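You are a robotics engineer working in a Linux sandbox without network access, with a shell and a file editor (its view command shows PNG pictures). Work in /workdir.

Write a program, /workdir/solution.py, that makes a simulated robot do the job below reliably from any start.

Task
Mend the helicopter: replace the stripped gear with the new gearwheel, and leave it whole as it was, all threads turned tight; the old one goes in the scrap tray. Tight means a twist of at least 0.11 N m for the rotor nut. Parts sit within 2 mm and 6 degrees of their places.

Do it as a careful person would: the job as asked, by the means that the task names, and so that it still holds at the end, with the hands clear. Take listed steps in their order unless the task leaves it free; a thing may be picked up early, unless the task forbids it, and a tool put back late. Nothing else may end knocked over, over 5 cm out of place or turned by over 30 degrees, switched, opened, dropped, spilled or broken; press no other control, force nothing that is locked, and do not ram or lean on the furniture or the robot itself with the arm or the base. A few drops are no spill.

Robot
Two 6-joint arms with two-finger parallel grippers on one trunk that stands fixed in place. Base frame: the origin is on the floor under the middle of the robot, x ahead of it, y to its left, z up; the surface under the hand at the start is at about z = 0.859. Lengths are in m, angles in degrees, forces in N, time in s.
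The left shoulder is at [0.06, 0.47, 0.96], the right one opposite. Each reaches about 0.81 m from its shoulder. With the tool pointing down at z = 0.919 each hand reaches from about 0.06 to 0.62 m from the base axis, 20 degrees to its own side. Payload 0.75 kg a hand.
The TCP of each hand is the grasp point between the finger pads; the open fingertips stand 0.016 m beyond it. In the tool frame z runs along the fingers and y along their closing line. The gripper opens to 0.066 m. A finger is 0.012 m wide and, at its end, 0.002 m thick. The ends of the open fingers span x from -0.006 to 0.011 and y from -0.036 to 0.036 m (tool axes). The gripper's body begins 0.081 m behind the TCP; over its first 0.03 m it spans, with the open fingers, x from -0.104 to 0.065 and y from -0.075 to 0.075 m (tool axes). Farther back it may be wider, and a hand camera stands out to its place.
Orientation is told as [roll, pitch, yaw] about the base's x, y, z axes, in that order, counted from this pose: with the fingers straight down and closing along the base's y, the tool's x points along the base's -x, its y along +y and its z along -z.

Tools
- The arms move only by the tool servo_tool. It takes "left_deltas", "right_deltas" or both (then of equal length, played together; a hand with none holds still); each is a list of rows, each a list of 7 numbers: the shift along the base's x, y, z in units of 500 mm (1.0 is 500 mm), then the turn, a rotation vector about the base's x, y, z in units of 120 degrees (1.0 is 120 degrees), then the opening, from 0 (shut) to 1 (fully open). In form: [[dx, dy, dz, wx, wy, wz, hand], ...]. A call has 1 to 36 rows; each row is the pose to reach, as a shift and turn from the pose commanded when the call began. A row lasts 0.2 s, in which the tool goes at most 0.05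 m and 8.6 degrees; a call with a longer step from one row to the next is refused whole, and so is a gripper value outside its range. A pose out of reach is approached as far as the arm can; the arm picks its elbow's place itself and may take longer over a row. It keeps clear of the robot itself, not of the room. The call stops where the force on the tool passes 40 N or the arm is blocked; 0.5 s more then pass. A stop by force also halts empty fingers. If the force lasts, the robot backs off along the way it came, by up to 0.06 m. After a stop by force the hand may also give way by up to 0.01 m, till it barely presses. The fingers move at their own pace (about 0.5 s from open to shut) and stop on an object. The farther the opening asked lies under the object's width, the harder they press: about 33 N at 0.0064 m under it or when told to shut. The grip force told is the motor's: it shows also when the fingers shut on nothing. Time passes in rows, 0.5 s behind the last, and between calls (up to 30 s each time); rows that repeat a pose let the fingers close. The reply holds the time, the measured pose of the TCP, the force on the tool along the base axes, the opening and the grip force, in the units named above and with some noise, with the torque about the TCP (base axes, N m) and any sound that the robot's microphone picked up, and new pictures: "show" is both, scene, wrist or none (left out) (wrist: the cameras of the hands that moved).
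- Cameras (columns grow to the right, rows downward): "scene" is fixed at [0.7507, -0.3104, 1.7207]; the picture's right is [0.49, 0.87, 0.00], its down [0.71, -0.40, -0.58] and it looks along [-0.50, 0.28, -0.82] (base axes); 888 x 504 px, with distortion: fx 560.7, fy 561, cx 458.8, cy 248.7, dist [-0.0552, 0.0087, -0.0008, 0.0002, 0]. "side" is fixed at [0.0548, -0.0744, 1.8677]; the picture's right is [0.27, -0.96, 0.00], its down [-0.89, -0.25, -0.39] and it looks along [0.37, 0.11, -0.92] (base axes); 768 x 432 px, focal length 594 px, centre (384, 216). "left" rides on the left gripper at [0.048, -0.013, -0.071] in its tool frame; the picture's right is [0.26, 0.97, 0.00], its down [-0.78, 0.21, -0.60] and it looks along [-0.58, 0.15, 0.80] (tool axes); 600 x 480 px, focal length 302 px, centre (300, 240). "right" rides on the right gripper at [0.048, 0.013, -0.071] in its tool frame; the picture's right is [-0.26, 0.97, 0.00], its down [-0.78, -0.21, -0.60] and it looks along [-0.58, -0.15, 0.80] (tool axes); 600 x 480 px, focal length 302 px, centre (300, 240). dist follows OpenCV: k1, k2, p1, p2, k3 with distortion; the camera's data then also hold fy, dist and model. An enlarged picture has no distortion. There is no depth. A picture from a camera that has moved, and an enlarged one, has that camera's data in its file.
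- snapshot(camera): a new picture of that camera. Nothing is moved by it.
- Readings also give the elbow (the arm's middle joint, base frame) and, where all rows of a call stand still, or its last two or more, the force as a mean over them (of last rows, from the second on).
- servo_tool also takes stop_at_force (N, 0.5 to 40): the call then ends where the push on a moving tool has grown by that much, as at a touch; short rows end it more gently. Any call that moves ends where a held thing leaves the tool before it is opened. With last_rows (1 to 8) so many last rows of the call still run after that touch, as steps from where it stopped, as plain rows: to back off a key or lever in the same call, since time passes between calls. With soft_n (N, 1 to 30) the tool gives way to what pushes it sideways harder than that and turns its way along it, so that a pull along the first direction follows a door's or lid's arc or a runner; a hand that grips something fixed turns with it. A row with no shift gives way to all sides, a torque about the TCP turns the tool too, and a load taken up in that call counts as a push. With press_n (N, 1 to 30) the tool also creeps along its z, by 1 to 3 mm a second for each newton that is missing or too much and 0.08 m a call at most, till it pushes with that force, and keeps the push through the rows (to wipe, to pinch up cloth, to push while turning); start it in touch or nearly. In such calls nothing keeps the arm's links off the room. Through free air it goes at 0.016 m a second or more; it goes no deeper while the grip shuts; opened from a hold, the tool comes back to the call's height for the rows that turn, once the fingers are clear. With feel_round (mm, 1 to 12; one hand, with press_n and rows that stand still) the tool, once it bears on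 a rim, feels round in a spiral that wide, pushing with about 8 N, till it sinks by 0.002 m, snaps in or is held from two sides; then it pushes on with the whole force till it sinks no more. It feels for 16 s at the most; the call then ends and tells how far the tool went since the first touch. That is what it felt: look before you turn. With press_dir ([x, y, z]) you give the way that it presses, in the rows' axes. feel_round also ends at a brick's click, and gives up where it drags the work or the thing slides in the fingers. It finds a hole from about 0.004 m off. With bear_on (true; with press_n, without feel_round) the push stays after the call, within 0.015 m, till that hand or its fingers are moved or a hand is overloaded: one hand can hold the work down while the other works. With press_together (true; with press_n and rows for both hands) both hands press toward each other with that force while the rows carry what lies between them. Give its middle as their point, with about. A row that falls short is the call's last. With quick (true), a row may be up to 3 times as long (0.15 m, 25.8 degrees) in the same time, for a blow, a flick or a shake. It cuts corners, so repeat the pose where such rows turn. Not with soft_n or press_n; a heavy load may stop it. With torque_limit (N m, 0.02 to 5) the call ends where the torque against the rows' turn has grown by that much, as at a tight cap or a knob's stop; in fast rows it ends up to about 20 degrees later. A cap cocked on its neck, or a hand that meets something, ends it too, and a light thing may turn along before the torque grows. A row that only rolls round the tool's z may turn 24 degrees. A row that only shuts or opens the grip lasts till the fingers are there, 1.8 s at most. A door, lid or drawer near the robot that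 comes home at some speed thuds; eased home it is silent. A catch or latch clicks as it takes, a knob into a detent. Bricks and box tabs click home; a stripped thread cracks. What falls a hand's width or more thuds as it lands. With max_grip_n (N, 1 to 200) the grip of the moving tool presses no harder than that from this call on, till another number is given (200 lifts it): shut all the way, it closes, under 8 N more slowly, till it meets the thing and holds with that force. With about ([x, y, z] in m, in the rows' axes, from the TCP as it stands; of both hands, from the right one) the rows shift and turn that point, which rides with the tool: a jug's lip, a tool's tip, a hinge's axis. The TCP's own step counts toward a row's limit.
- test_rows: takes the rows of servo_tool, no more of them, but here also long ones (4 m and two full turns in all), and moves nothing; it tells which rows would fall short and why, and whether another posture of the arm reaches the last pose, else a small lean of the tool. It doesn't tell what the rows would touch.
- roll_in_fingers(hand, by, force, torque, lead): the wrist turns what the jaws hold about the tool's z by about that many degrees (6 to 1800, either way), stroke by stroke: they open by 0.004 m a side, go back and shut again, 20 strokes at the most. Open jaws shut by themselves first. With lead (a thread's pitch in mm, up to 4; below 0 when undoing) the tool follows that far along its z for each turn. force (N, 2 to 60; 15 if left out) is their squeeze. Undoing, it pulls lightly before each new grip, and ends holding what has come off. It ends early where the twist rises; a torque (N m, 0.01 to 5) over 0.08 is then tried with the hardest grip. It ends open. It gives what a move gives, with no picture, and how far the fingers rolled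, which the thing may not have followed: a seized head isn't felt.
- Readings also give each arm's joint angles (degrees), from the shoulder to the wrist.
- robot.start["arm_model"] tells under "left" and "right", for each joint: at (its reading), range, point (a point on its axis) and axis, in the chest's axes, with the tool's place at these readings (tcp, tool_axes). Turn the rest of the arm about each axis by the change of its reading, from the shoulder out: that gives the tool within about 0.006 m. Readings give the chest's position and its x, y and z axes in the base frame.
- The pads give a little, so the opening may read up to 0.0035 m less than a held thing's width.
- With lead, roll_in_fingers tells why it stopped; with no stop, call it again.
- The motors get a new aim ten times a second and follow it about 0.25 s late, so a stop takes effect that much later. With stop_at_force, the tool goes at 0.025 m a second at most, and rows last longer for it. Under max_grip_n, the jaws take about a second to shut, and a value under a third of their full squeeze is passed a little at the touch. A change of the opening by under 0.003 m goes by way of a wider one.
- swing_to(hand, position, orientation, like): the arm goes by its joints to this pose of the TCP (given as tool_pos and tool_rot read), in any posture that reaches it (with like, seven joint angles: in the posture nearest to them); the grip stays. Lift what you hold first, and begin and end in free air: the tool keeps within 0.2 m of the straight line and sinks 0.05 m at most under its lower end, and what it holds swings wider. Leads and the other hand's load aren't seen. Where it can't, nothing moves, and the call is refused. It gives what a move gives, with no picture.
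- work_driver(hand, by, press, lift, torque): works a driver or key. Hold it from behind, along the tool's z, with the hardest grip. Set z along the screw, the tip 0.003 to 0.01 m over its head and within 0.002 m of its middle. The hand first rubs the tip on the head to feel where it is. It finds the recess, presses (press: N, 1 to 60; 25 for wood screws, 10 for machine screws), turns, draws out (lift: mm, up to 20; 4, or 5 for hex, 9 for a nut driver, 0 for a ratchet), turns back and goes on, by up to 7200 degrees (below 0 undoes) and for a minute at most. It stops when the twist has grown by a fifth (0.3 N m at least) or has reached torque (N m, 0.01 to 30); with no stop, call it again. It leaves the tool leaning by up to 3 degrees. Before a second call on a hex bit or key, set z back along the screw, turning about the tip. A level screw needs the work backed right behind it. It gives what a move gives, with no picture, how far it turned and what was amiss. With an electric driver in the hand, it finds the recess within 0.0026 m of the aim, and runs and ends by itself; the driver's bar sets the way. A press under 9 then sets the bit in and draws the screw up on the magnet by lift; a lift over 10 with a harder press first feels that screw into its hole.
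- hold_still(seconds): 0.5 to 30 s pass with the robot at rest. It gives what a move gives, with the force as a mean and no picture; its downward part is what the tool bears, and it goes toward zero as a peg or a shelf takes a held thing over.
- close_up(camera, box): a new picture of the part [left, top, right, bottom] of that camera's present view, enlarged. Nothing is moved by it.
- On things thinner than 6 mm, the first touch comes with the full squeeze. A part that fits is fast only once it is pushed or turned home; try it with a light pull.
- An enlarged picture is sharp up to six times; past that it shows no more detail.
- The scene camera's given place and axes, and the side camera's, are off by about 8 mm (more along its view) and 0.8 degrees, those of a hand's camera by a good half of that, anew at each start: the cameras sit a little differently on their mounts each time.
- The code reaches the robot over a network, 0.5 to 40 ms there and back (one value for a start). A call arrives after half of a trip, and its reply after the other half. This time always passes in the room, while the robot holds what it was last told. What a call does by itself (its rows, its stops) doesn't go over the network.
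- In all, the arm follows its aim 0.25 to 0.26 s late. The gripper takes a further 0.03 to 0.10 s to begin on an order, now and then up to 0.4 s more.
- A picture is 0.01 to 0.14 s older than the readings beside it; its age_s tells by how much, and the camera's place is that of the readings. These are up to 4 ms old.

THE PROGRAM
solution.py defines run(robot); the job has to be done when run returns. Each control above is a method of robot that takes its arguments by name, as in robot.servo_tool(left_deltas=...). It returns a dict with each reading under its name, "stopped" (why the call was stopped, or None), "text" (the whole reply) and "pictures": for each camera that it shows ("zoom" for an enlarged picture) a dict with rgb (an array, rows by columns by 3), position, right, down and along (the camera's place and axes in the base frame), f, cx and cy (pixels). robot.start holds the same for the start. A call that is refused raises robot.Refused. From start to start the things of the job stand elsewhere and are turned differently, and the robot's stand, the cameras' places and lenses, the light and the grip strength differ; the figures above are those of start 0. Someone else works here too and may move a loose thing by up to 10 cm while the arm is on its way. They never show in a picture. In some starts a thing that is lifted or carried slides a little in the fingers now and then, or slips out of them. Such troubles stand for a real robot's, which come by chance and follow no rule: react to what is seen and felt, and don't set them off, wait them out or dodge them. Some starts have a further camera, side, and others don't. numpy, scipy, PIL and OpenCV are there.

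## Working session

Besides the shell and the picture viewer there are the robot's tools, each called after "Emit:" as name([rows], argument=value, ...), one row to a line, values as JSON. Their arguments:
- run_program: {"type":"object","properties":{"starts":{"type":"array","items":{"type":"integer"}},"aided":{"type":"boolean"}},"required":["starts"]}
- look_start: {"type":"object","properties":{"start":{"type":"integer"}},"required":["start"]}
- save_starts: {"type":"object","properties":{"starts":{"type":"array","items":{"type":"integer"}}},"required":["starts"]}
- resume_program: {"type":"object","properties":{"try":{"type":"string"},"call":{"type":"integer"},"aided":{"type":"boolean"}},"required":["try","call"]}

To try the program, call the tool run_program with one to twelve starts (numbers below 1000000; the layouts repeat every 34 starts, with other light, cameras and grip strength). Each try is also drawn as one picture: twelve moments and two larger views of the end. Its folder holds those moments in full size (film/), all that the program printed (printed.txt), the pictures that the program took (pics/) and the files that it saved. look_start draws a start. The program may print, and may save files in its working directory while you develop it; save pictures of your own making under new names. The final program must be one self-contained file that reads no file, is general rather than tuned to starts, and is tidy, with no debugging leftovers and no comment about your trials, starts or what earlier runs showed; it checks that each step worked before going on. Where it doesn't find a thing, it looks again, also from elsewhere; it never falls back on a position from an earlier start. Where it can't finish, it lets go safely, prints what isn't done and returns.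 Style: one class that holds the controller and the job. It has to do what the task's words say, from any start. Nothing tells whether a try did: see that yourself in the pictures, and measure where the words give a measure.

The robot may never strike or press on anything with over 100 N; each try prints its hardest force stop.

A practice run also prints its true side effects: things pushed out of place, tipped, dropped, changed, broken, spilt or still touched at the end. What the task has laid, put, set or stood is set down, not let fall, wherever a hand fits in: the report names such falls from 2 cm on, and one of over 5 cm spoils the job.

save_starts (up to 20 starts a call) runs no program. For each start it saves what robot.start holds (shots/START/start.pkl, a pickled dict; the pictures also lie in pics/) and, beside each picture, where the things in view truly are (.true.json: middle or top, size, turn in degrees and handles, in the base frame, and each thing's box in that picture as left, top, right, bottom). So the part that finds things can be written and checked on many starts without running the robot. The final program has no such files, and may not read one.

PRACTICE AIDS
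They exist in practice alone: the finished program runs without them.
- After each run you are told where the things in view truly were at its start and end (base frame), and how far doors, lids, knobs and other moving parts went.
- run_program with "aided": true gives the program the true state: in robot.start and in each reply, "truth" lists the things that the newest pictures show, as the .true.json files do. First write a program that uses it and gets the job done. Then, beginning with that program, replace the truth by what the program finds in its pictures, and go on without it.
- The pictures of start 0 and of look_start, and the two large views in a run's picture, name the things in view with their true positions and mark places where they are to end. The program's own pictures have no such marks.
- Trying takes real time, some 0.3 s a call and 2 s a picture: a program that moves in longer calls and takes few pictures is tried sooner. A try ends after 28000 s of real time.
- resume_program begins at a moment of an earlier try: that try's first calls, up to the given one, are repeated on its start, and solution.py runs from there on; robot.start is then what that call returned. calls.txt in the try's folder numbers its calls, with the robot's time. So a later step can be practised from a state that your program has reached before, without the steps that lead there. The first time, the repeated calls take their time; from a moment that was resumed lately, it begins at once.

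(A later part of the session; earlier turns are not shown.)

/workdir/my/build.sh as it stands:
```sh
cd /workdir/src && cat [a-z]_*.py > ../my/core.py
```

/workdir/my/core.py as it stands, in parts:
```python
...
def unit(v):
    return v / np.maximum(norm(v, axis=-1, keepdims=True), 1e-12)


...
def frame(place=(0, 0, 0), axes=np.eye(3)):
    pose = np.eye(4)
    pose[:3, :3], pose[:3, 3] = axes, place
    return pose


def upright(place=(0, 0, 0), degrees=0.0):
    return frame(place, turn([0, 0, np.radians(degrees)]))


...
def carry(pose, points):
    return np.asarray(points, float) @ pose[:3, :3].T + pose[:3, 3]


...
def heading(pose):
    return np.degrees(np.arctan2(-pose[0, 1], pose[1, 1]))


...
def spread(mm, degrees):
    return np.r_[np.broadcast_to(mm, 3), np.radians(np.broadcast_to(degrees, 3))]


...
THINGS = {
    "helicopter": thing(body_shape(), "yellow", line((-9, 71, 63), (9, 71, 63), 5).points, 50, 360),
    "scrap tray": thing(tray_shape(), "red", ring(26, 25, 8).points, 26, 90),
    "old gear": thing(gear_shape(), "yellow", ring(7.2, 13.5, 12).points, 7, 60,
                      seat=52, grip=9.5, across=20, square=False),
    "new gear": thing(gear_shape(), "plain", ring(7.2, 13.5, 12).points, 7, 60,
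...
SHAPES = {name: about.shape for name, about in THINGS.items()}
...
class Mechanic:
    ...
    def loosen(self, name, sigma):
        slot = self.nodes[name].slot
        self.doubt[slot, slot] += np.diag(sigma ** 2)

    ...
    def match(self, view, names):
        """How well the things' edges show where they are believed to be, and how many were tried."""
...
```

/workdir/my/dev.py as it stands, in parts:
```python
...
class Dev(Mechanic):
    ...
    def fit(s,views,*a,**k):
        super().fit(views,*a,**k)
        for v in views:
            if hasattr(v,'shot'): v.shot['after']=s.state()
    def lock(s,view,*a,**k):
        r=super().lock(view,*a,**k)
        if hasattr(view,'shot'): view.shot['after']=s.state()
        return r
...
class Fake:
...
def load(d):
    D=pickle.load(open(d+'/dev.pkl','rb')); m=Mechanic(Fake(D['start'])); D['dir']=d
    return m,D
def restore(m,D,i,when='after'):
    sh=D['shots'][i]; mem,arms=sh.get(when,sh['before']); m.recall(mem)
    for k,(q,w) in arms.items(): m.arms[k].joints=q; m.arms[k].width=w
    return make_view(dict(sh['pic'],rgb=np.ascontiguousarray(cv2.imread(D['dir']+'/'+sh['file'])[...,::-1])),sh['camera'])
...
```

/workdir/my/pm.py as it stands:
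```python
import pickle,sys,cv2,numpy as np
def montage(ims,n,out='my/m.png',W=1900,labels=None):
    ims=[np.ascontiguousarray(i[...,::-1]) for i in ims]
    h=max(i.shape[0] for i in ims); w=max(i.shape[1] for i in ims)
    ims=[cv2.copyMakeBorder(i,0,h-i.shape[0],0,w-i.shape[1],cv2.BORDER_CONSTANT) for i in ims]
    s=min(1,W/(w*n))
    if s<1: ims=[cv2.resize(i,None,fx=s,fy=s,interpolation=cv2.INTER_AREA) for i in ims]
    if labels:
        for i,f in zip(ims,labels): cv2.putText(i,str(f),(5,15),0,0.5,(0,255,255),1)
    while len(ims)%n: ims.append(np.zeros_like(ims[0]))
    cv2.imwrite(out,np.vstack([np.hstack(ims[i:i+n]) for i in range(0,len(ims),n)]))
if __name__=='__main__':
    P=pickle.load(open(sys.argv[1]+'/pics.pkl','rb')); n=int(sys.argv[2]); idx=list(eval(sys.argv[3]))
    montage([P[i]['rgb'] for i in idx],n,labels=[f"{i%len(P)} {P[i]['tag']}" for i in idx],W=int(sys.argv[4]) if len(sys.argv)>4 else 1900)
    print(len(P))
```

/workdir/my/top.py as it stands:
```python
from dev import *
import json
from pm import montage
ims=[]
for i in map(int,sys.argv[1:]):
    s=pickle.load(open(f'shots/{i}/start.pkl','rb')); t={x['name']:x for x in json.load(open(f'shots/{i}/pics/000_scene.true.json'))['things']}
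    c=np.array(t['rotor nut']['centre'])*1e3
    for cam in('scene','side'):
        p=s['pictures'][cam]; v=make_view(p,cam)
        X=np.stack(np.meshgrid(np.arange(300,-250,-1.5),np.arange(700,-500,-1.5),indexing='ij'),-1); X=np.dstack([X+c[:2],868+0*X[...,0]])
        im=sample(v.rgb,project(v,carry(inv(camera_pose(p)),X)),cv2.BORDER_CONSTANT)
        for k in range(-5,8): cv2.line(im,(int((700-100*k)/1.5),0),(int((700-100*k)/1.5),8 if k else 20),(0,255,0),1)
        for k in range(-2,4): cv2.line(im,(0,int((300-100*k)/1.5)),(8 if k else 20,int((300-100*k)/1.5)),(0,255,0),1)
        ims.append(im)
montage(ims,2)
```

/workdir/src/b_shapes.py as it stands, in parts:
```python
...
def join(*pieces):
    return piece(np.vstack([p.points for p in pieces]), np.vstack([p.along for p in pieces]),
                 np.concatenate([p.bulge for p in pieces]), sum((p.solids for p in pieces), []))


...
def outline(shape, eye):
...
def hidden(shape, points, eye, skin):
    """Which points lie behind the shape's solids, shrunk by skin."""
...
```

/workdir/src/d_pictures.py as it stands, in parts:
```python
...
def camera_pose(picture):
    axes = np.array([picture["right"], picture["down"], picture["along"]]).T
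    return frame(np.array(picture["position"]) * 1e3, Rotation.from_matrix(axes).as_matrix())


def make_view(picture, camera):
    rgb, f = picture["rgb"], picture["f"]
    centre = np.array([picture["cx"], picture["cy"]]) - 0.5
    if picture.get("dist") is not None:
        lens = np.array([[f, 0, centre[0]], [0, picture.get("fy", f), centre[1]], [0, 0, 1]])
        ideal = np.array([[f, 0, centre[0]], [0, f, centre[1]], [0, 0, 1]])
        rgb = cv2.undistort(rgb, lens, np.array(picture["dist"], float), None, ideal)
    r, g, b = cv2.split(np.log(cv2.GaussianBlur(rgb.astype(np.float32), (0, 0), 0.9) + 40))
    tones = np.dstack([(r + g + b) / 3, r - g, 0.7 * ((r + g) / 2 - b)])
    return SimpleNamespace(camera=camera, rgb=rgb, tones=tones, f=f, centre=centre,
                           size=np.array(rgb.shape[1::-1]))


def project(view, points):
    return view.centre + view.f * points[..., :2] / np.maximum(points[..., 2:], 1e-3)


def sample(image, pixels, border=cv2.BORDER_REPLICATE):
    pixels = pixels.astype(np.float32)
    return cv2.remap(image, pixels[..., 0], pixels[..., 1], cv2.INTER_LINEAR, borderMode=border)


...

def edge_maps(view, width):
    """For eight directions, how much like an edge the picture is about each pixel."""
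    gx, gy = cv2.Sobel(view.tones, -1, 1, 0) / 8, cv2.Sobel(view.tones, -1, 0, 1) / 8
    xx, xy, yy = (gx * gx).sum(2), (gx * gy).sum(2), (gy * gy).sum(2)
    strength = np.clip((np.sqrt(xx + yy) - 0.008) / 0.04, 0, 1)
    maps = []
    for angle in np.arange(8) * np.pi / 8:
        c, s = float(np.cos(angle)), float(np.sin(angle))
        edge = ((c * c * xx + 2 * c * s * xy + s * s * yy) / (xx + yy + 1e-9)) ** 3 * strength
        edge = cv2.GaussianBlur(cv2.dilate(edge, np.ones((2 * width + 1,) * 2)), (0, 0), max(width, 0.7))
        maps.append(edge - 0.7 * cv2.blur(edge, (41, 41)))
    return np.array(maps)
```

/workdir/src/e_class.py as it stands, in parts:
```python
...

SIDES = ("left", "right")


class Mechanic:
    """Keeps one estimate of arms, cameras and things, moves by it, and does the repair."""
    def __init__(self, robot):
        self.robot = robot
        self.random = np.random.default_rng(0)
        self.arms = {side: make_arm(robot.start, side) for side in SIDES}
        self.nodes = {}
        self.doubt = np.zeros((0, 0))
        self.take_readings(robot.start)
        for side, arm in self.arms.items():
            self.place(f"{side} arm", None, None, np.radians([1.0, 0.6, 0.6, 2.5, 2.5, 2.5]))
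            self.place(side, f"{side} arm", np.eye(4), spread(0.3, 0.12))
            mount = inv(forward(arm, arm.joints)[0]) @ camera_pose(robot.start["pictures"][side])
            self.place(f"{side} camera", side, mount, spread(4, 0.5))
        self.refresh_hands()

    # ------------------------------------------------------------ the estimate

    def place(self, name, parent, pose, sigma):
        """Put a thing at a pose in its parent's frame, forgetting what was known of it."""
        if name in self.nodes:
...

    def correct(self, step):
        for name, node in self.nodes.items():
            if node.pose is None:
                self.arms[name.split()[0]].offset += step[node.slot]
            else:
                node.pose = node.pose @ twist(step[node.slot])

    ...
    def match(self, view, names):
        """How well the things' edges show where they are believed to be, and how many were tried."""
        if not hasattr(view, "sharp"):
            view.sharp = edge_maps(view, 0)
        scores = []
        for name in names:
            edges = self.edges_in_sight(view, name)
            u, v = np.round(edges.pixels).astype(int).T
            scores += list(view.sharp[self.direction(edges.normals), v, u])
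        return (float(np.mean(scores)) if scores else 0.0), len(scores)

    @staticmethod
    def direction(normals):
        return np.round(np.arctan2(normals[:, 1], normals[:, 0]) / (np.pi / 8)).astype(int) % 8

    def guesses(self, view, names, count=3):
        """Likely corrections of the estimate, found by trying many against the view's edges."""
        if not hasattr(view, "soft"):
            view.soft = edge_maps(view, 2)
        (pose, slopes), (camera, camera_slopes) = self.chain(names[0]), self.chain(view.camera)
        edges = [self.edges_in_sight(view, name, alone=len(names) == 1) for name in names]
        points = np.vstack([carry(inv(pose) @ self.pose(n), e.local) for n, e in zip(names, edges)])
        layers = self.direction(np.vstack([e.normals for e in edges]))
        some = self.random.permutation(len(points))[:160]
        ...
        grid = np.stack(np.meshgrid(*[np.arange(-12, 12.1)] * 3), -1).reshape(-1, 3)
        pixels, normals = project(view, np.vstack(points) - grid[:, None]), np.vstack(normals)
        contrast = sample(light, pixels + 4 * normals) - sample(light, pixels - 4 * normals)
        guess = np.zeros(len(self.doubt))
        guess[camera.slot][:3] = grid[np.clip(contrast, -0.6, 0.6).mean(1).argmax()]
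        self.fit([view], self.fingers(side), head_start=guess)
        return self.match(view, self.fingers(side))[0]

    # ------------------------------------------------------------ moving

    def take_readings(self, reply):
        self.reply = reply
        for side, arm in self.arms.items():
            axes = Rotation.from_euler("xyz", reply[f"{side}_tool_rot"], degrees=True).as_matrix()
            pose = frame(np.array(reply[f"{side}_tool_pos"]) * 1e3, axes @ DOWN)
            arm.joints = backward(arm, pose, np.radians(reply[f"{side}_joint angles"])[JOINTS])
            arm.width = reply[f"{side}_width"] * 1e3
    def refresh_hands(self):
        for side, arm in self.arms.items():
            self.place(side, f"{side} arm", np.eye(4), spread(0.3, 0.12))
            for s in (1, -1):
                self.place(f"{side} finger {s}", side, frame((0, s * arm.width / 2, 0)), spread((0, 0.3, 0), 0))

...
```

```bash
cd /workdir && python3 - <<'E'
import json,pickle,numpy as np,glob
for i in range(40):
    t={}
    for f in glob.glob(f'shots/{i}/pics/000_*.true.json'):
        t.update({x['name']:x for x in json.load(open(f))['things'] if 'centre' in x})
    s=pickle.load(open(f'shots/{i}/start.pkl','rb'))
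    c=np.array(t['rotor nut']['centre'])*1e3
    f=lambda n: (np.array(t[n]['centre'])*1e3-c)[:2].round().astype(int).tolist() if n in t else None
    print(i,c.round().astype(int),'gear',f('gearwheel'),t.get('gearwheel',{}).get('yaw'),'tray',f('scrap tray'),t.get('scrap tray',{}).get('yaw'),'drv',f('nut driver'),'yaws',t['model helicopter']['yaw'],t['rotor head']['yaw'],'cam',s['pictures']['scene']['position'].round(2),int(s['pictures']['scene']['f']),'side' in s['pictures'], np.round(s['chest position'],3))
E
```

```text
0 [ 448  120 1006] gear [-100, 159] -93.0 tray [-35, -385] -90.0 drv [157, 150] yaws -90.0 -90.0 cam [ 0.75 -0.31  1.72] 560 True [0.   0.   0.96]
1 [ 398  120 1006] gear [52, 267] -20.0 tray [-35, -385] -90.0 drv [157, 150] yaws -90.0 -90.0 cam [ 0.76 -0.41  1.79] 637 True [-0.   -0.    0.96]
2 [ 398   70 1006] gear [-120, 168] 64.0 tray [-35, -385] -90.0 drv [157, 150] yaws -90.0 -90.0 cam [0.62 0.61 1.48] 658 True [ 0.   -0.    0.96]
3 [ 448  120 1006] gear [-130, 116] 133.0 tray [-35, -385] -90.0 drv [157, 150] yaws -90.0 -90.0 cam [0.69 0.43 1.67] 633 True [ 0.   -0.    0.96]
4 [ 448  270 1006] gear [-88, 200] 41.0 tray None None drv [157, 150] yaws -90.0 -90.0 cam [0.75 1.1  1.7 ] 658 True [-0.   -0.    0.96]
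5 [ 448  270 1006] gear [-7, 229] -55.0 tray None None drv [157, 150] yaws -90.0 -90.0 cam [ 0.84 -0.62  1.62] 658 True [ 0.   -0.    0.96]
6 [ 398  220 1006] gear [-116, 211] 80.0 tray [-35, -385] -90.0 drv [157, 150] yaws -90.0 -90.0 cam [-0.33  0.36  1.7 ] 658 True [ 0.   -0.    0.96]
7 [ 448  120 1006] gear [-115, 114] 158.0 tray [-35, -385] -90.0 drv [157, 150] yaws -90.0 -90.0 cam [0.72 0.49 1.53] 623 True [0.   0.   0.96]
8 [ 398   70 1006] gear [-27, 223] -142.0 tray [-35, -385] -90.0 drv [157, 150] yaws -90.0 -90.0 cam [0.65 0.9  1.79] 658 True [0.   0.   0.96]
9 [ 398   70 1006] gear [33, 274] 110.0 tray [-35, -385] -90.0 drv [157, 150] yaws -90.0 -90.0 cam [0.85 0.23 1.72] 632 True [-0.    0.    0.96]
10 [ 448  120 1006] gear [-125, 79] 179.0 tray [-35, -385] -90.0 drv None yaws -90.0 -90.0 cam [0.73 0.94 1.63] 658 True [-0.   -0.    0.96]
11 [ 448  120 1006] gear [-115, 132] 39.0 tray [-35, -385] -90.0 drv [157, 150] yaws -90.0 -90.0 cam [ 0.8  -0.06  1.75] 658 True [ 0.   -0.    0.96]
12 [ 398  120 1006] gear [-85, 200] 41.0 tray [-35, -385] -90.0 drv [157, 150] yaws -90.0 -90.0 cam [0.6  0.47 1.72] 639 True [-0.    0.    0.96]
13 [ 398   70 1006] gear [-96, 189] 5.0 tray [-35, -385] -90.0 drv [157, 150] yaws -90.0 -90.0 cam [ 0.65 -0.52  1.71] 538 True [-0.   -0.    0.96]
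14 [ 398  170 1006] gear [-112, 165] -115.0 tray [-35, -385] -90.0 drv [157, 150] yaws -90.0 -90.0 cam [-0.15  0.4   1.74] 590 True [-0.   -0.    0.96]
15 [ 448  220 1006] gear [-117, 72] 152.0 tray [-35, -385] -90.0 drv [157, 150] yaws -90.0 -90.0 cam [0.82 0.06 1.79] 658 True [-0.   -0.    0.96]
16 [ 398  220 1006] gear [-110, 131] 15.0 tray [-35, -385] -90.0 drv [157, 150] yaws -90.0 -90.0 cam [-0.24  0.27  1.75] 658 True [-0.   -0.    0.96]
17 [ 448  270 1006] gear [-28, 210] -146.0 tray None None drv [157, 150] yaws -90.0 -90.0 cam [0.7  0.66 1.72] 494 True [ 0.   -0.    0.96]
18 [ 398  120 1006] gear [-98, 157] -100.0 tray [-35, -385] -90.0 drv [157, 150] yaws -90.0 -90.0 cam [ 0.67 -0.59  1.66] 582 True [ 0.   -0.    0.96]
19 [ 398  170 1006] gear [-113, 24] 55.0 tray [-35, -385] -90.0 drv [157, 150] yaws -90.0 -90.0 cam [-0.25  0.32  1.65] 658 True [-0.    0.    0.96]
20 [ 448  120 1006] gear [41, 243] 13.0 tray [-35, -385] -90.0 drv [157, 150] yaws -90.0 -90.0 cam [0.6  0.56 1.73] 484 True [-0.   -0.    0.96]
21 [ 398  120 1006] gear [15, 214] 126.0 tray [-35, -385] -90.0 drv [157, 150] yaws -90.0 -90.0 cam [ 0.73 -0.6   1.66] 612 True [ 0.   -0.    0.96]
22 [ 398  120 1006] gear [47, 196] 139.0 tray [-35, -385] -90.0 drv [157, 150] yaws -90.0 -90.0 cam [ 0.65 -0.56  1.74] 606 True [-0.    0.    0.96]
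23 [ 448  120 1006] gear [-98, 205] -56.0 tray [-35, -385] -90.0 drv [157, 150] yaws -90.0 -90.0 cam [ 0.73 -0.57  2.04] 658 True [0.   0.   0.96]
24 [ 448  120 1006] gear [-111, 189] 45.0 tray [-35, -385] -90.0 drv [157, 150] yaws -90.0 -90.0 cam [ 0.71 -0.6   1.66] 569 True [-0.    0.    0.96]
25 [ 448  170 1006] gear [-89, 280] 114.0 tray [-35, -385] -90.0 drv [157, 150] yaws -90.0 -90.0 cam [ 0.89 -0.06  1.84] 643 True [-0.    0.    0.96]
26 [ 498  220 1006] gear [-61, 211] -93.0 tray [-35, -385] -90.0 drv None yaws -90.0 -90.0 cam [ 0.82 -0.48  1.76] 639 True [ 0.   -0.    0.96]
27 [ 448  270 1006] gear [-95, 192] -133.0 tray None None drv [157, 150] yaws -90.0 -90.0 cam [0.87 0.2  1.85] 658 True [-0.    0.    0.96]
28 [ 448  270 1006] gear [35, 188] 4.0 tray None None drv None yaws -90.0 -90.0 cam [ 0.92 -0.76  1.98] 658 True [0.   0.   0.96]
29 [ 398  170 1006] gear [-113, 84] 61.0 tray [-35, -385] -90.0 drv [157, 150] yaws -90.0 -90.0 cam [0.69 0.42 1.64] 588 True [-0.    0.    0.96]
30 [ 448  120 1006] gear [-95, 183] -79.0 tray [-35, -385] -90.0 drv [157, 150] yaws -90.0 -90.0 cam [0.91 0.03 1.72] 658 True [0.   0.   0.96]
31 [ 498  220 1006] gear [99, -8] 62.0 tray [-35, -385] -90.0 drv None yaws -90.0 -90.0 cam [ 0.77 -0.7   1.58] 639 True [0.   0.   0.96]
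32 [ 448  120 1006] gear [-44, 196] 99.0 tray [-35, -385] -90.0 drv [157, 150] yaws -90.0 -90.0 cam [ 0.74 -0.36  1.71] 535 True [0.   0.   0.96]
33 [ 398  170 1006] gear [26, 249] -55.0 tray [-35, -385] -90.0 drv [157, 150] yaws -90.0 -90.0 cam [ 0.78 -0.79  1.99] 658 True [0.   0.   0.96]
34 [ 448  120 1006] gear [-100, 159] -93.0 tray [-35, -385] -90.0 drv [157, 150] yaws -90.0 -90.0 cam [ 0.75 -0.85  1.91] 658 True [ 0.   -0.    0.96]
35 [ 398  120 1006] gear [52, 267] -20.0 tray [-35, -385] -90.0 drv [157, 150] yaws -90.0 -90.0 cam [ 0.85 -0.4   1.73] 648 True [ 0.   -0.    0.96]
36 [ 398   70 1006] gear [-120, 168] 63.0 tray [-35, -385] -90.0 drv [157, 150] yaws -90.0 -90.0 cam [0.7  0.33 1.69] 651 True [ 0.   -0.    0.96]
37 [ 448  120 1006] gear [-130, 116] 133.0 tray [-35, -385] -90.0 drv [157, 150] yaws -90.0 -90.0 cam [0.72 0.32 1.69] 612 True [-0.   -0.    0.96]
38 [ 448  270 1006] gear [-88, 200] 41.0 tray None None drv [157, 150] yaws -90.0 -90.0 cam [0.74 0.61 1.72] 544 True [ 0.   -0.    0.96]
39 [ 448  270 1006] gear [-7, 229] -55.0 tray None None drv [157, 150] yaws -90.0 -90.0 cam [ 0.86 -0.65  2.1 ] 658 True [0.   0.   0.96]
```

```bash
cd /workdir && python3 - <<'E'
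import json,pickle,numpy as np,glob
for i in (4,5,17,27,28):
    for f in glob.glob(f'shots/{i}/pics/000_scene.true.json'):
        print(i,[x for x in json.load(open(f))['things'] if 'tray' in x['name']], [x['name'] for x in json.load(open(f))['things']])
E
python3 my/top.py 4 5 31 19
```

```text
4 [{'name': 'scrap tray', 'top': [0.413, -0.115, 0.872], 'size': [0.104, 0.104], 'yaw': -90.0}] ['gearwheel', 'bearing bridge', 'swashplate', 'rotor head', 'rotor nut', 'stripped gear', 'scrap tray', 'model helicopter', 'nut driver', 'speed controller board']
5 [{'name': 'scrap tray', 'top': [0.413, -0.115, 0.872], 'size': [0.104, 0.104], 'yaw': -90.0}] ['gearwheel', 'bearing bridge', 'swashplate', 'rotor head', 'rotor nut', 'stripped gear', 'scrap tray', 'model helicopter', 'nut driver', 'speed controller board', 'flight battery', 'blue battery plus lead', 'blue battery minus lead']
17 [{'name': 'scrap tray', 'top': [0.413, -0.115, 0.872], 'size': [0.104, 0.104], 'yaw': -90.0}] ['gearwheel', 'bearing bridge', 'swashplate', 'rotor head', 'rotor nut', 'stripped gear', 'scrap tray', 'model helicopter', 'nut driver', 'speed controller board']
27 [{'name': 'scrap tray', 'top': [0.413, -0.115, 0.872], 'size': [0.104, 0.104], 'yaw': -90.0}] ['gearwheel', 'bearing bridge', 'swashplate', 'rotor head', 'rotor nut', 'stripped gear', 'scrap tray', 'model helicopter', 'nut driver']
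28 [{'name': 'scrap tray', 'top': [0.413, -0.115, 0.872], 'size': [0.104, 0.104], 'yaw': -90.0}] ['gearwheel', 'bearing bridge', 'swashplate', 'rotor head', 'rotor nut', 'stripped gear', 'scrap tray', 'model helicopter']
```

View /workdir/my/m.png

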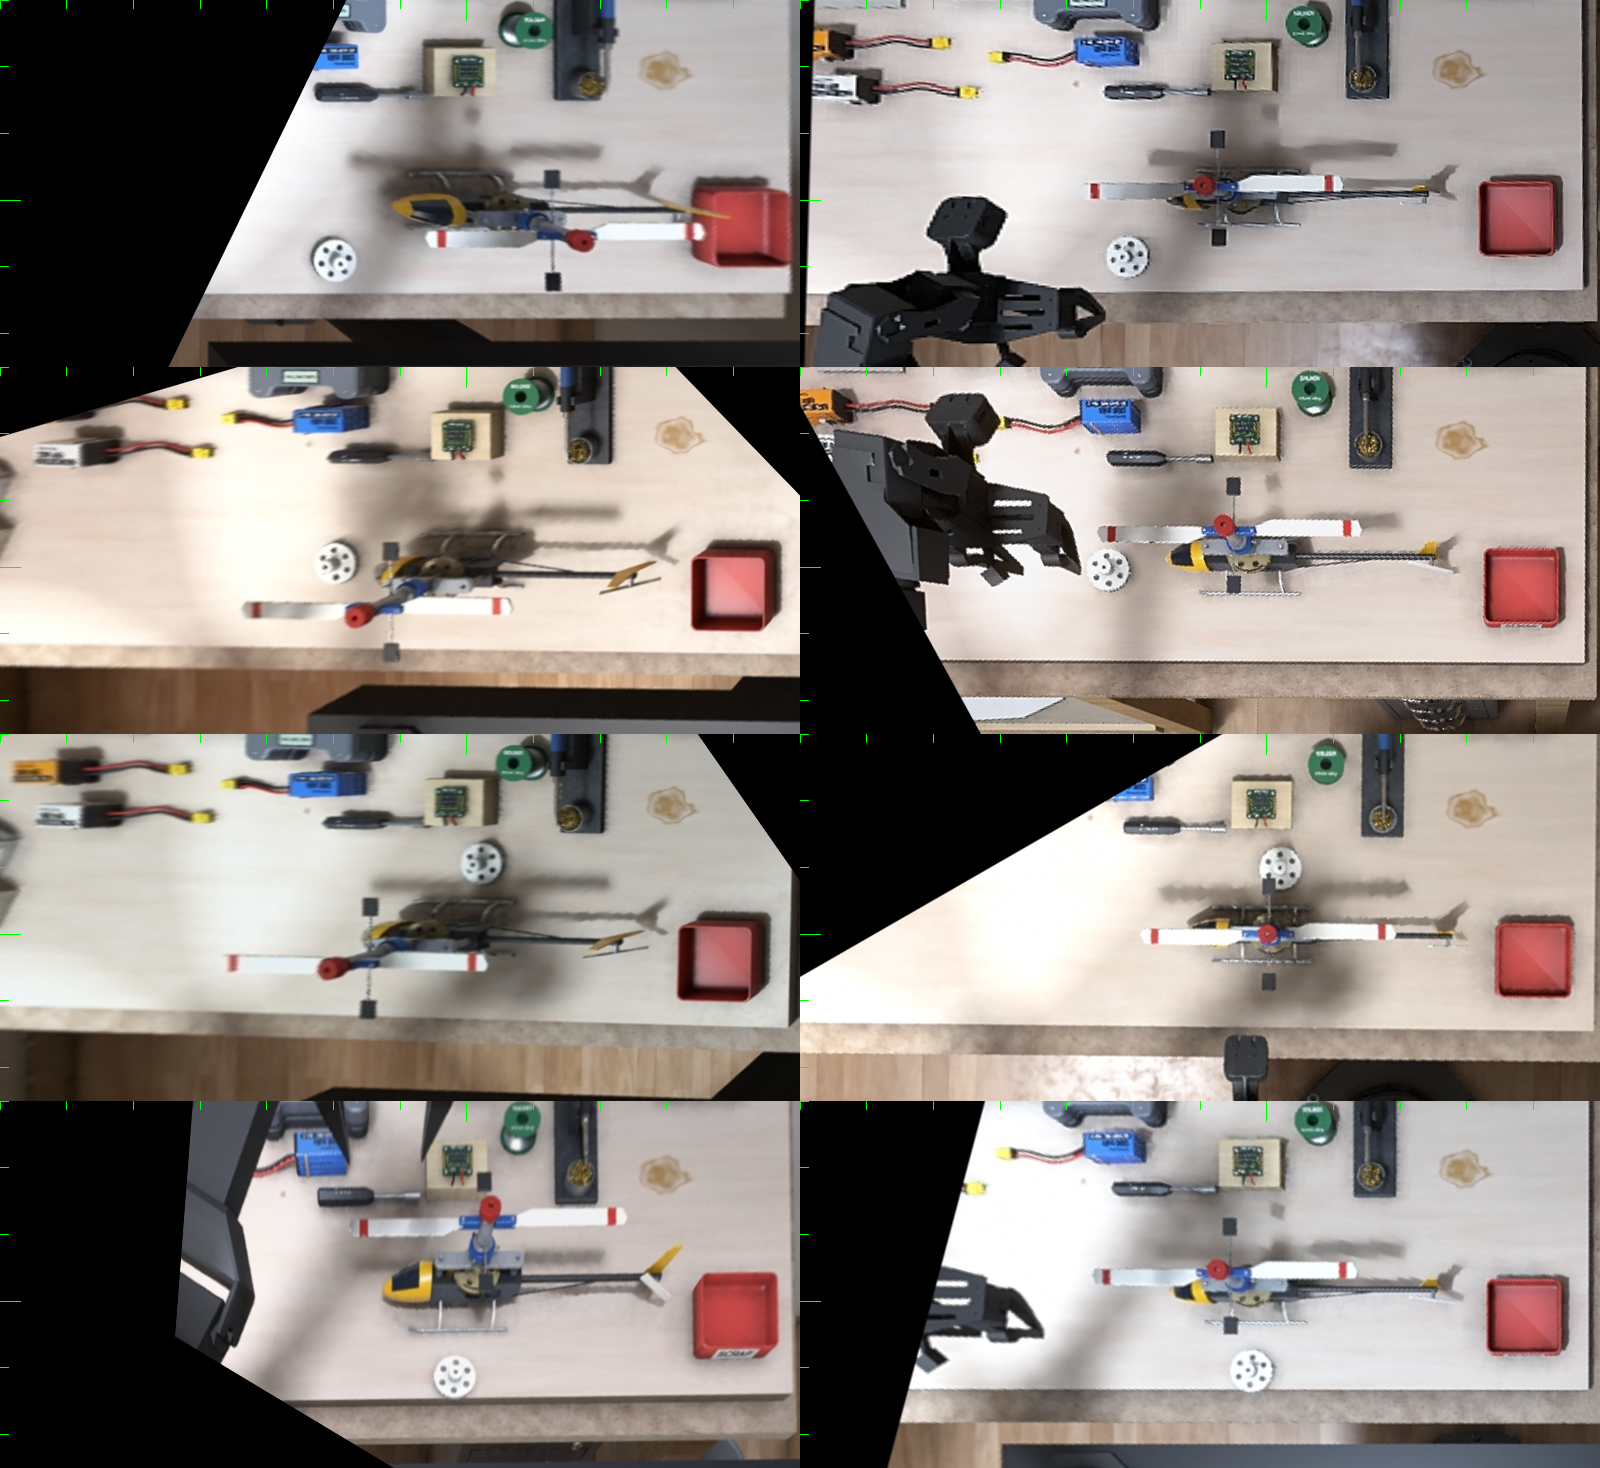

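```bash
cd /workdir && python3 - <<'E'
import re
p='src/d_pictures.py'; s=open(p).read()
s=s.replace('''    return SimpleNamespace(camera=camera, rgb=rgb''','''    bright = tones[..., 0] >= np.percentile(tones[..., 0], 70)
    tones -= np.median(tones[bright], axis=0)
    return SimpleNamespace(camera=camera, rgb=rgb''')
s=s.replace('''def edge_maps(view, width):''','''def tint(tones, colour):
    """How much, from 0 to 1, the tones are of a colour; the bright bench counts as white."""
    red, yellow = tones[..., 1], tones[..., 2]
    amounts = {"red": red / 0.35, "blue": -yellow / 0.18, "yellow": (yellow - np.abs(red) / 2) / 0.12,
               "plain": 1.5 - np.hypot(red, yellow) / 0.12}
    return np.clip(amounts[colour], 0, 1)


def direction(normals):
    return np.round(np.arctan2(normals[:, 1], normals[:, 0]) / (np.pi / 8)).astype(int) % 8


def edge_maps(tones, width):''')
s=s.replace("cv2.Sobel(view.tones, -1, 1, 0) / 8, cv2.Sobel(view.tones, -1, 0, 1) / 8","cv2.Sobel(tones, -1, 1, 0) / 8, cv2.Sobel(tones, -1, 0, 1) / 8")
open(p,'w').write(s)
p='src/e_class.py'; s=open(p).read()
s=s.replace('''    @staticmethod
    def direction(normals):
        return np.round(np.arctan2(normals[:, 1], normals[:, 0]) / (np.pi / 8)).astype(int) % 8

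''','').replace('self.direction(','direction(').replace('edge_maps(view, ','edge_maps(view.tones, ')
s=s.replace('''        self.refresh_hands()

    # ------------------------------------------------------------ the estimate
''','''        self.refresh_hands()
        self.place("scene camera", None, camera_pose(robot.start["pictures"]["scene"]), spread(8, 0.8))
        self.bench = BENCH

    # ------------------------------------------------------------ the estimate
''').replace('SIDES = ("left", "right")','SIDES = ("left", "right")\nBENCH = 868.0  # nominal height of the work board')
s=s.replace('''    def correct(self, step):''','''    def group(self, name):
        """A thing and the parts that sit on it."""
        return [name] + [n for n in THINGS if n in self.nodes and self.nodes[n].parent == name]

    def correct(self, step):''')
i=s.index('    # ------------------------------------------------------------ moving')
open('src/g_moving.py','w').write('\n'+s[i:]); open(p,'w').write(s[:i].rstrip('\n')+'\n')
E
cat > src/f_finding.py <<'E'

    # ------------------------------------------------------------ finding

    def overhead(self, view, low, size, grain, height):
        """The view's tones on a level grid above the bench, and where it covers the grid."""
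        xs, ys = np.meshgrid(*(low[k] + grain * np.arange(size[k]) for k in (0, 1)))
        seen = carry(inv(self.pose(view.camera)), np.dstack([xs, ys, 0 * xs + self.bench + height]))
        pixels = np.clip(project(view, seen), -10, 2000)
        return sample(view.tones, pixels), ((pixels > 2) & (pixels < view.size - 3)).all(2)

    def template(self, name):
        """Edges of a thing and its parts as seen from above, and the points that show colours."""
        eye, marks = np.array([0, 0, 1e4]), []
        poses = {n: inv(self.pose(name)) @ self.pose(n) for n in self.group(name)}
        for part, pose in poses.items():
            shape, about = SHAPES[part], THINGS[part]
            points = carry(pose, outline(shape, eye))
            normals = np.cross(shape.along @ pose[:3, :3].T, [0, 0, 1])
            good = norm(normals, axis=1) > 0.7
            for other, place in poses.items():
                good &= ~hidden(SHAPES[other], carry(inv(place), points), eye, 0.35)
            marks += [(point, normal, None) for point, normal in zip(points[good], normals[good])]
        marks = [marks[k] for k in self.random.permutation(len(marks))[:140]]
        for part, pose in poses.items():
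            marks += [(point, np.zeros(3), THINGS[part].colour) for point in carry(pose, THINGS[part].paint)]
        return marks

    def scan(self, view, name, middle, reach, count=3):
        """Likely poses of a thing that stands on the bench within reach (x, y) of the middle."""
        marks = self.template(name)
        radius = max(norm(point[:2]) for point, _, _ in marks)
        grain = 3.0 if radius > 100 else 1.5
        pad, size = int(radius / grain) + 2, (2 * np.broadcast_to(reach, 2) / grain).astype(int)
        low = np.asarray(middle[:2]) - reach
        headings = np.arange(0, THINGS[name].period or 1, np.degrees(2.5 * grain / radius))
        scores = np.zeros((len(headings), size[1], size[0]), np.float32)
        paints = sum(colour is not None for _, _, colour in marks)
        for level in {round(point[2] / 5) for point, _, _ in marks}:
            points, normals, colours = zip(*(mark for mark in marks if round(mark[0][2] / 5) == level))
            tones, covered = self.overhead(view, low - pad * grain, size + 2 * pad, grain, np.mean(points, 0)[2])
            edges = edge_maps(tones, 1) * covered / (len(marks) - paints)
            tints = {colour: tint(tones, colour) * covered * (0.3 / paints) for colour in colours if colour}
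            for score, degrees in zip(scores, headings):
                pose = upright(degrees=degrees)
                spots = np.round(carry(pose, points)[:, :2] / grain).astype(int) + pad
                for (u, v), layer, colour in zip(spots, direction(carry(pose, normals)), colours):
                    score += (tints[colour] if colour else edges[layer])[v:v + size[1], u:u + size[0]]
        best, found = scores.max(0), []
        for _ in range(count):
            v, u = np.unravel_index(best.argmax(), best.shape)
            place = (*(low + grain * np.array([u, v])), self.bench)
            found.append((best[v, u], upright(place, headings[scores[:, v, u].argmax()])))
            cv2.circle(best, (int(u), int(v)), int(25 / grain), -1, -1)
        return found
E
bash my/build.sh; cat > my/scantest.py <<'E'
from dev import *
import json,glob,time
for i in eval(sys.argv[1]):
    s=pickle.load(open(f'shots/{i}/start.pkl','rb')); t={}
    for x in json.load(open(f'shots/{i}/pics/000_scene.true.json'))['things']: t[x['name']]=x
    m=Mechanic(Fake(s)); v=make_view(s['pictures']['scene'],'scene camera')
    m.place('helicopter',None,np.eye(4),spread(1,1))
    for n in ['old gear','bridge','swashplate','rotor head','nut']: m.place(n,'helicopter',frame((0,0,THINGS[n].seat)),spread(.2,.2))
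    out=[]
    for n,tn in [('helicopter','rotor nut'),('new gear','gearwheel'),('scrap tray','scrap tray')]:
        if n!='helicopter': m.place(n,None,np.eye(4),spread(1,1))
        t0=time.time(); c=m.scan(v,n,(450,100),np.array([250,620])); t0=time.time()-t0
        tc=np.array(t[tn].get('centre',t[tn].get('top')))[:2]*1e3 if tn in t else np.zeros(2)
        out.append('%s %.1fs '%(n[:4],t0)+' '.join('%.2f/%d/%d'%(sc,norm(p[:2,3]-tc),heading(p)) for sc,p in c[:2]))
    print(i,' | '.join(out),flush=True)
E
(python3 my/scantest.py 'range(0,20)' > /tmp/a.txt & python3 my/scantest.py 'range(20,40)' > /tmp/b.txt; wait); cat /tmp/a.txt /tmp/b.txt
```

```text
0 heli 7.3s 0.65/8/0 0.45/32/3 | new  2.2s 0.85/7/0 0.59/426/27 | scra 2.1s 0.96/13/0 0.79/37/0
1 heli 9.9s 0.66/5/-1 0.46/29/9 | new  1.7s 0.80/7/6 0.60/449/27 | scra 2.2s 0.98/3/0 0.84/24/0
2 heli 5.6s 0.67/25/-1 0.46/3/-176 | new  1.2s 0.89/19/33 0.55/146/47 | scra 1.2s 0.89/38/0 0.78/16/0
3 heli 6.5s 0.66/7/-1 0.47/80/-171 | new  1.1s 0.89/6/40 0.53/422/33 | scra 1.5s 0.87/13/0 0.79/15/3
4 heli 5.8s 0.65/1/0 0.46/23/-173 | new  1.1s 0.89/3/13 0.52/27/13 | scra 1.3s 0.84/9/0 0.77/27/0
5 heli 5.3s 0.63/37/-1 0.47/205/-178 | new  1.0s 0.75/44/33 0.57/457/47 | scra 1.2s 0.87/26/3 0.72/51/3
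6 heli 4.9s 0.63/9/1 0.46/234/75 | new  1.0s 0.87/8/47 0.52/144/6 | scra 1.2s 0.86/14/0 0.68/26/0
7 heli 5.0s 0.68/11/-1 0.46/17/10 | new  0.9s 0.87/7/6 0.53/23/40 | scra 1.2s 0.89/15/0 0.79/25/0
8 heli 5.5s 0.62/19/-1 0.49/41/-178 | new  1.0s 0.88/18/6 0.55/301/27 | scra 1.4s 0.87/23/0 0.83/53/0
9 heli 5.7s 0.62/12/-1 0.45/223/-176 | new  1.0s 0.84/6/20 0.54/18/13 | scra 1.3s 0.88/15/0 0.72/11/85
10 heli 5.4s 0.62/8/0 0.44/134/177 | new  1.0s 0.84/10/27 0.53/14/27 | scra 1.1s 0.83/12/0 0.70/28/0
11 heli 5.6s 0.57/26/0 0.47/209/-178 | new  1.1s 0.89/30/6 0.53/38/27 | scra 1.3s 0.96/22/0 0.71/11/0
12 heli 6.6s 0.68/18/-1 0.46/74/-173 | new  1.6s 0.80/15/6 0.53/450/13 | scra 2.0s 0.88/23/0 0.78/5/85
13 heli 8.8s 0.60/5/0 0.49/31/-171 | new  1.5s 0.77/10/33 0.60/445/33 | scra 1.5s 0.97/8/0 0.82/29/88
14 heli 8.3s 0.64/6/1 0.43/239/-10 | new  1.7s 0.90/5/33 0.53/317/40 | scra 2.0s 0.85/17/0 0.68/27/3
15 heli 8.1s 0.59/25/0 0.43/50/10 | new  1.8s 0.87/25/0 0.56/46/0 | scra 1.7s 0.99/23/88 0.84/46/0
16 heli 9.1s 0.61/18/-1 0.45/219/-87 | new  1.5s 0.93/20/47 0.53/24/40 | scra 1.6s 0.94/18/0 0.62/38/0
17 heli 6.4s 0.66/11/0 0.46/30/-175 | new  1.3s 0.72/12/0 0.52/467/0 | scra 1.7s 0.84/8/0 0.78/29/0
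18 heli 6.4s 0.62/6/0 0.45/85/-171 | new  1.5s 0.71/6/54 0.56/26/27 | scra 1.3s 0.93/9/0 0.78/33/88
19 heli 6.1s 0.64/6/1 0.41/261/-89 | new  1.3s 0.92/6/27 0.53/30/13 | scra 1.3s 0.86/4/0 0.70/27/3
20 heli 6.6s 0.64/9/0 0.45/28/-3 | new  2.0s 0.73/7/40 0.50/334/13 | scra 1.7s 0.83/12/0 0.82/18/0
21 heli 10.5s 0.66/6/0 0.46/30/-173 | new  1.7s 0.83/9/33 0.59/414/27 | scra 1.8s 0.92/13/0 0.77/37/0
22 heli 5.4s 0.64/2/0 0.47/24/5 | new  1.0s 0.83/3/47 0.58/371/33 | scra 1.3s 0.97/1/0 0.80/22/88
23 heli 7.0s 0.61/8/0 0.44/38/-169 | new  1.1s 0.81/10/33 0.63/448/27 | scra 1.9s 0.96/7/0 0.70/26/88
24 heli 5.5s 0.60/17/0 0.46/22/-169 | new  1.0s 0.79/20/13 0.59/447/33 | scra 1.3s 0.93/7/0 0.75/31/0
25 heli 5.4s 0.61/12/0 0.45/230/-178 | new  1.0s 0.89/13/20 0.58/535/27 | scra 1.2s 0.98/18/0 0.84/33/0
26 heli 5.1s 0.64/6/0 0.46/27/7 | new  0.9s 0.63/6/0 0.57/434/33 | scra 1.1s 0.94/8/0 0.79/32/0
27 heli 5.4s 0.57/10/1 0.44/346/-176 | new  1.0s 0.76/10/20 0.54/228/6 | scra 1.2s 0.99/13/0 0.82/36/0
28 heli 5.2s 0.64/9/0 0.46/200/-175 | new  1.0s 0.74/11/33 0.57/372/27 | scra 1.3s 0.89/4/0 0.75/25/88
29 heli 5.9s 0.66/9/0 0.44/33/177 | new  0.9s 0.88/9/33 0.55/388/13 | scra 1.3s 0.90/15/0 0.77/19/0
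30 heli 4.9s 0.53/14/-1 0.42/34/12 | new  1.0s 0.67/16/6 0.51/263/0 | scra 1.2s 0.96/12/0 0.83/36/0
31 heli 5.2s 0.61/24/-1 0.45/134/-173 | new  1.1s 0.75/24/33 0.53/188/27 | scra 1.4s 0.91/6/0 0.77/30/0
32 heli 6.0s 0.64/10/0 0.48/30/-169 | new  1.2s 0.63/424/27 0.58/24/47 | scra 2.1s 0.95/15/0 0.70/39/0
33 heli 6.9s 0.62/12/0 0.45/25/10 | new  1.2s 0.67/10/33 0.56/428/33 | scra 1.5s 0.91/7/88 0.75/19/85
34 heli 8.6s 0.62/14/0 0.49/38/-171 | new  1.1s 0.73/18/54 0.57/511/0 | scra 1.2s 0.93/12/0 0.77/33/0
35 heli 6.9s 0.65/16/-1 0.48/208/-176 | new  1.3s 0.82/16/6 0.60/453/54 | scra 2.0s 0.96/13/0 0.84/31/0
36 heli 9.2s 0.67/7/-1 0.45/36/177 | new  2.0s 0.83/8/33 0.54/446/27 | scra 1.7s 0.91/5/0 0.78/29/88
37 heli 7.9s 0.66/10/-1 0.50/34/-171 | new  1.2s 0.92/13/40 0.54/29/33 | scra 2.1s 0.92/17/0 0.75/40/88
38 heli 7.3s 0.67/7/0 0.44/66/-162 | new  1.1s 0.86/3/13 0.56/453/13 | scra 1.6s 0.87/12/3 0.74/33/85
39 heli 6.0s 0.62/23/0 0.47/34/7 | new  1.0s 0.77/29/33 0.60/431/47 | scra 1.2s 0.93/22/0 0.79/32/88
```

```bash
cd /workdir && cat > my/mstat.py <<'E'
from dev import *
rng=np.random.default_rng(1)
m,D=load('runs/013_start0')
a=m.arms['left']; print(a.points.round(), a.home[:3,3].round(), norm(a.points[2]-a.points[1]),norm(a.points[4]-a.points[2]),norm(a.home[:3,3]-a.points[4]))
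for i in range(0,len(D['shots'])):
    sh=D['shots'][i]
    if sh['pic']['f']>400: continue
    out=[]
    for n in ['helicopter','nut','rotor head','swashplate','bridge','old gear','new gear']:
        v=restore(m,D,i)
        if n not in m.nodes or m.nodes[n].parent=='helicopter': continue
        g=m.group(n); sc,c=m.match(v,g)
        if c<15 or norm(m.pose(n)[:2,3]-m.pose('left')[:2,3])>140: continue
        m.loosen(n,spread((1,1,.3),(.2,.2,1))); m.fit([v],g); sc,c=m.match(v,g); w=[]
        if m.nodes[n].parent is None:
          for k in range(2):
            restore(m,D,i); d=unit(rng.normal(size=2))*rng.uniform(30,60); m.nodes[n].pose=frame((*d,0))@m.nodes[n].pose
            m.loosen(n,spread((5,5,.3),(.2,.2,5)))
            try: w.append(m.lock(v,g))
            except Exception as e: w.append(-1)
        out.append('%s%s %.2f(%d) w%s'%(n[:5],'*' if m.nodes[n].parent else '',sc,c,np.round(w,2)))
    print(i,sh['tag'],'|',' | '.join(out),flush=True)
E
python3 my/mstat.py
```

```text
[[  60.  470.  912.]
 [  60.  470.  960.]
 [  92.  433. 1262.]
 [ 219.  288. 1315.]
 [ 282.  215. 1342.]
 [ 281.  216. 1237.]] [ 280.  218. 1142.] 305.8239037344628 300.03283711404725 199.83515706842473
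0 stroke | helic 0.52(296) w[0.12 0.09]
1 held nut | helic 0.50(236) w[0.13 0.11] | nut* 0.57(36) w[]
3 low nut | nut* 0.58(35) w[]
4 put nut | nut 0.71(50) w[0.04 0.09]
5 above rotor head | helic 0.53(351) w[0.1 0.2]
7 near rotor head | helic 0.53(334) w[0.11 0.09]
8 grip rotor head | helic 0.52(261) w[0.18 0.19]
9 held rotor head | helic 0.47(159) w[0.09 0.07] | rotor* 0.65(103) w[]
11 low rotor head | rotor* 0.66(104) w[]
12 put rotor head | rotor 0.64(126) w[0.07 0.16]
13 above swashplate | helic 0.50(339) w[0.12 0.15]
15 near swashplate | helic 0.50(300) w[0.04 0.1 ]
16 grip swashplate | helic 0.48(279) w[0.06 0.16]
17 held swashplate | helic 0.48(259) w[0.13 0.1 ] | swash* 0.47(81) w[]
19 low swashplate | swash* 0.57(80) w[]
20 put swashplate | swash 0.63(89) w[ 0.04 -0.01]
21 above bridge | helic 0.50(319) w[0.12 0.08]
23 near bridge | helic 0.46(261) w[0.1  0.12]
24 grip bridge | helic 0.46(203) w[0.23 0.13]
25 held bridge | helic 0.39(100) w[0.07 0.07] | bridg* 0.62(71) w[]
27 low bridge | bridg* 0.52(76) w[]
28 put bridge | bridg 0.60(94) w[0.03 0.23]
29 above old gear | helic 0.49(329) w[0.21 0.08]
31 near old gear | helic 0.50(277) w[0.1  0.07]
32 grip old gear | helic 0.46(222) w[0.19 0.05]
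33 held old gear | helic 0.57(107) w[0.22 0.07] | old g* 0.37(93) w[]
35 low old gear | old g* 0.36(92) w[]
36 put old gear | old g 0.50(124) w[0.05 0.01]
37 body | helic 0.59(251) w[0.58 0.27]
39 body | helic 0.57(223) w[0.35 0.57]
41 body | helic 0.52(235) w[0.06 0.09]
43 body | helic 0.52(238) w[0.13 0.1 ]
45 body | helic 0.51(199) w[0.15 0.14] | old g 0.59(117) w[0.06 0.13]
47 body | helic 0.54(217) w[0.21 0.19]
49 body | helic 0.49(234) w[0.49 0.24]
51 body | helic 0.52(211) w[0.08 0.52]
53 new gear | nut 0.64(34) w[ 0.   -0.03] | swash 0.51(83) w[0.12 0.12] | new g 0.60(129) w[0.12 0.11]
55 new gear | new g 0.49(127) w[0.14 0.1 ]
57 new gear | nut 0.67(51) w[0.   0.69] | swash 0.52(66) w[0.15 0.21] | new g 0.57(130) w[0.08 0.12]
59 nut | nut 0.74(50) w[0.02 0.03] | swash 0.47(79) w[0.22 0.  ] | new g 0.58(43) w[0.13 0.27]
61 nut | nut 0.61(50) w[0.6  0.01] | new g 0.58(121) w[0.58 0.2 ]
63 nut | nut 0.76(46) w[0.05 0.04] | swash 0.56(86) w[0.   0.02]
65 swashplate | swash 0.64(89) w[0.03 0.03] | bridg 0.58(71) w[-0.    0.12]
67 swashplate | nut 0.53(18) w[-0.  0.] | swash 0.49(90) w[0.49 0.03] | bridg 0.61(71) w[0.21 0.29]
69 swashplate | nut 0.72(51) w[ 0.03 -0.01] | swash 0.59(90) w[0.04 0.06] | bridg 0.60(91) w[0.1 0.6]
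71 bridge | bridg 0.66(97) w[0.09 0.08]
73 bridge | bridg 0.56(94) w[0.18 0.29]
75 bridge | bridg 0.69(79) w[0.24 0.25]
77 rotor head | rotor 0.65(123) w[0.17 0.08]
79 rotor head | rotor 0.62(124) w[0.23 0.11]
81 rotor head | rotor 0.71(106) w[0.06 0.15]
```

```bash
cd /workdir && cat > my/baretest.py <<'E'
from dev import *
from pm import montage
ims=[]
for i in eval(sys.argv[1]):
    s=pickle.load(open(f'shots/{i}/start.pkl','rb')); m=Mechanic(Fake(s)); v=make_view(s['pictures']['left'],'left camera')
    low,size,g=np.array([150,-150]),np.array([200,300]),3.0
    tones,cov=m.overhead(v,low,size,g,0)
    slope=np.sqrt((cv2.Sobel(tones,-1,1,0)**2+cv2.Sobel(tones,-1,0,1)**2).sum(2))/8
    plain=cov&(slope<0.03)&(tones[...,0]>-0.8)&(tint(tones,'plain')>0.3)
    plain=cv2.morphologyEx(plain.astype(np.uint8),cv2.MORPH_OPEN,np.ones((3,3)))
    n,lab=cv2.connectedComponents(plain,connectivity=4); bare=lab==1+np.bincount(lab.ravel())[1:].argmax()
    t=v.tones; v.tones=v.rgb; im=m.overhead(v,low,size,g,0)[0]*cov[...,None]
    im2=im.copy(); im2[bare]=(im2[bare]*0.6+np.array([0,100,0])).astype(np.uint8)
    ims.append(np.hstack([im,im2]).astype(np.uint8))
montage(ims,4)
E
python3 my/baretest.py 'range(0,40,2)'
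```

```text
(no output)
```

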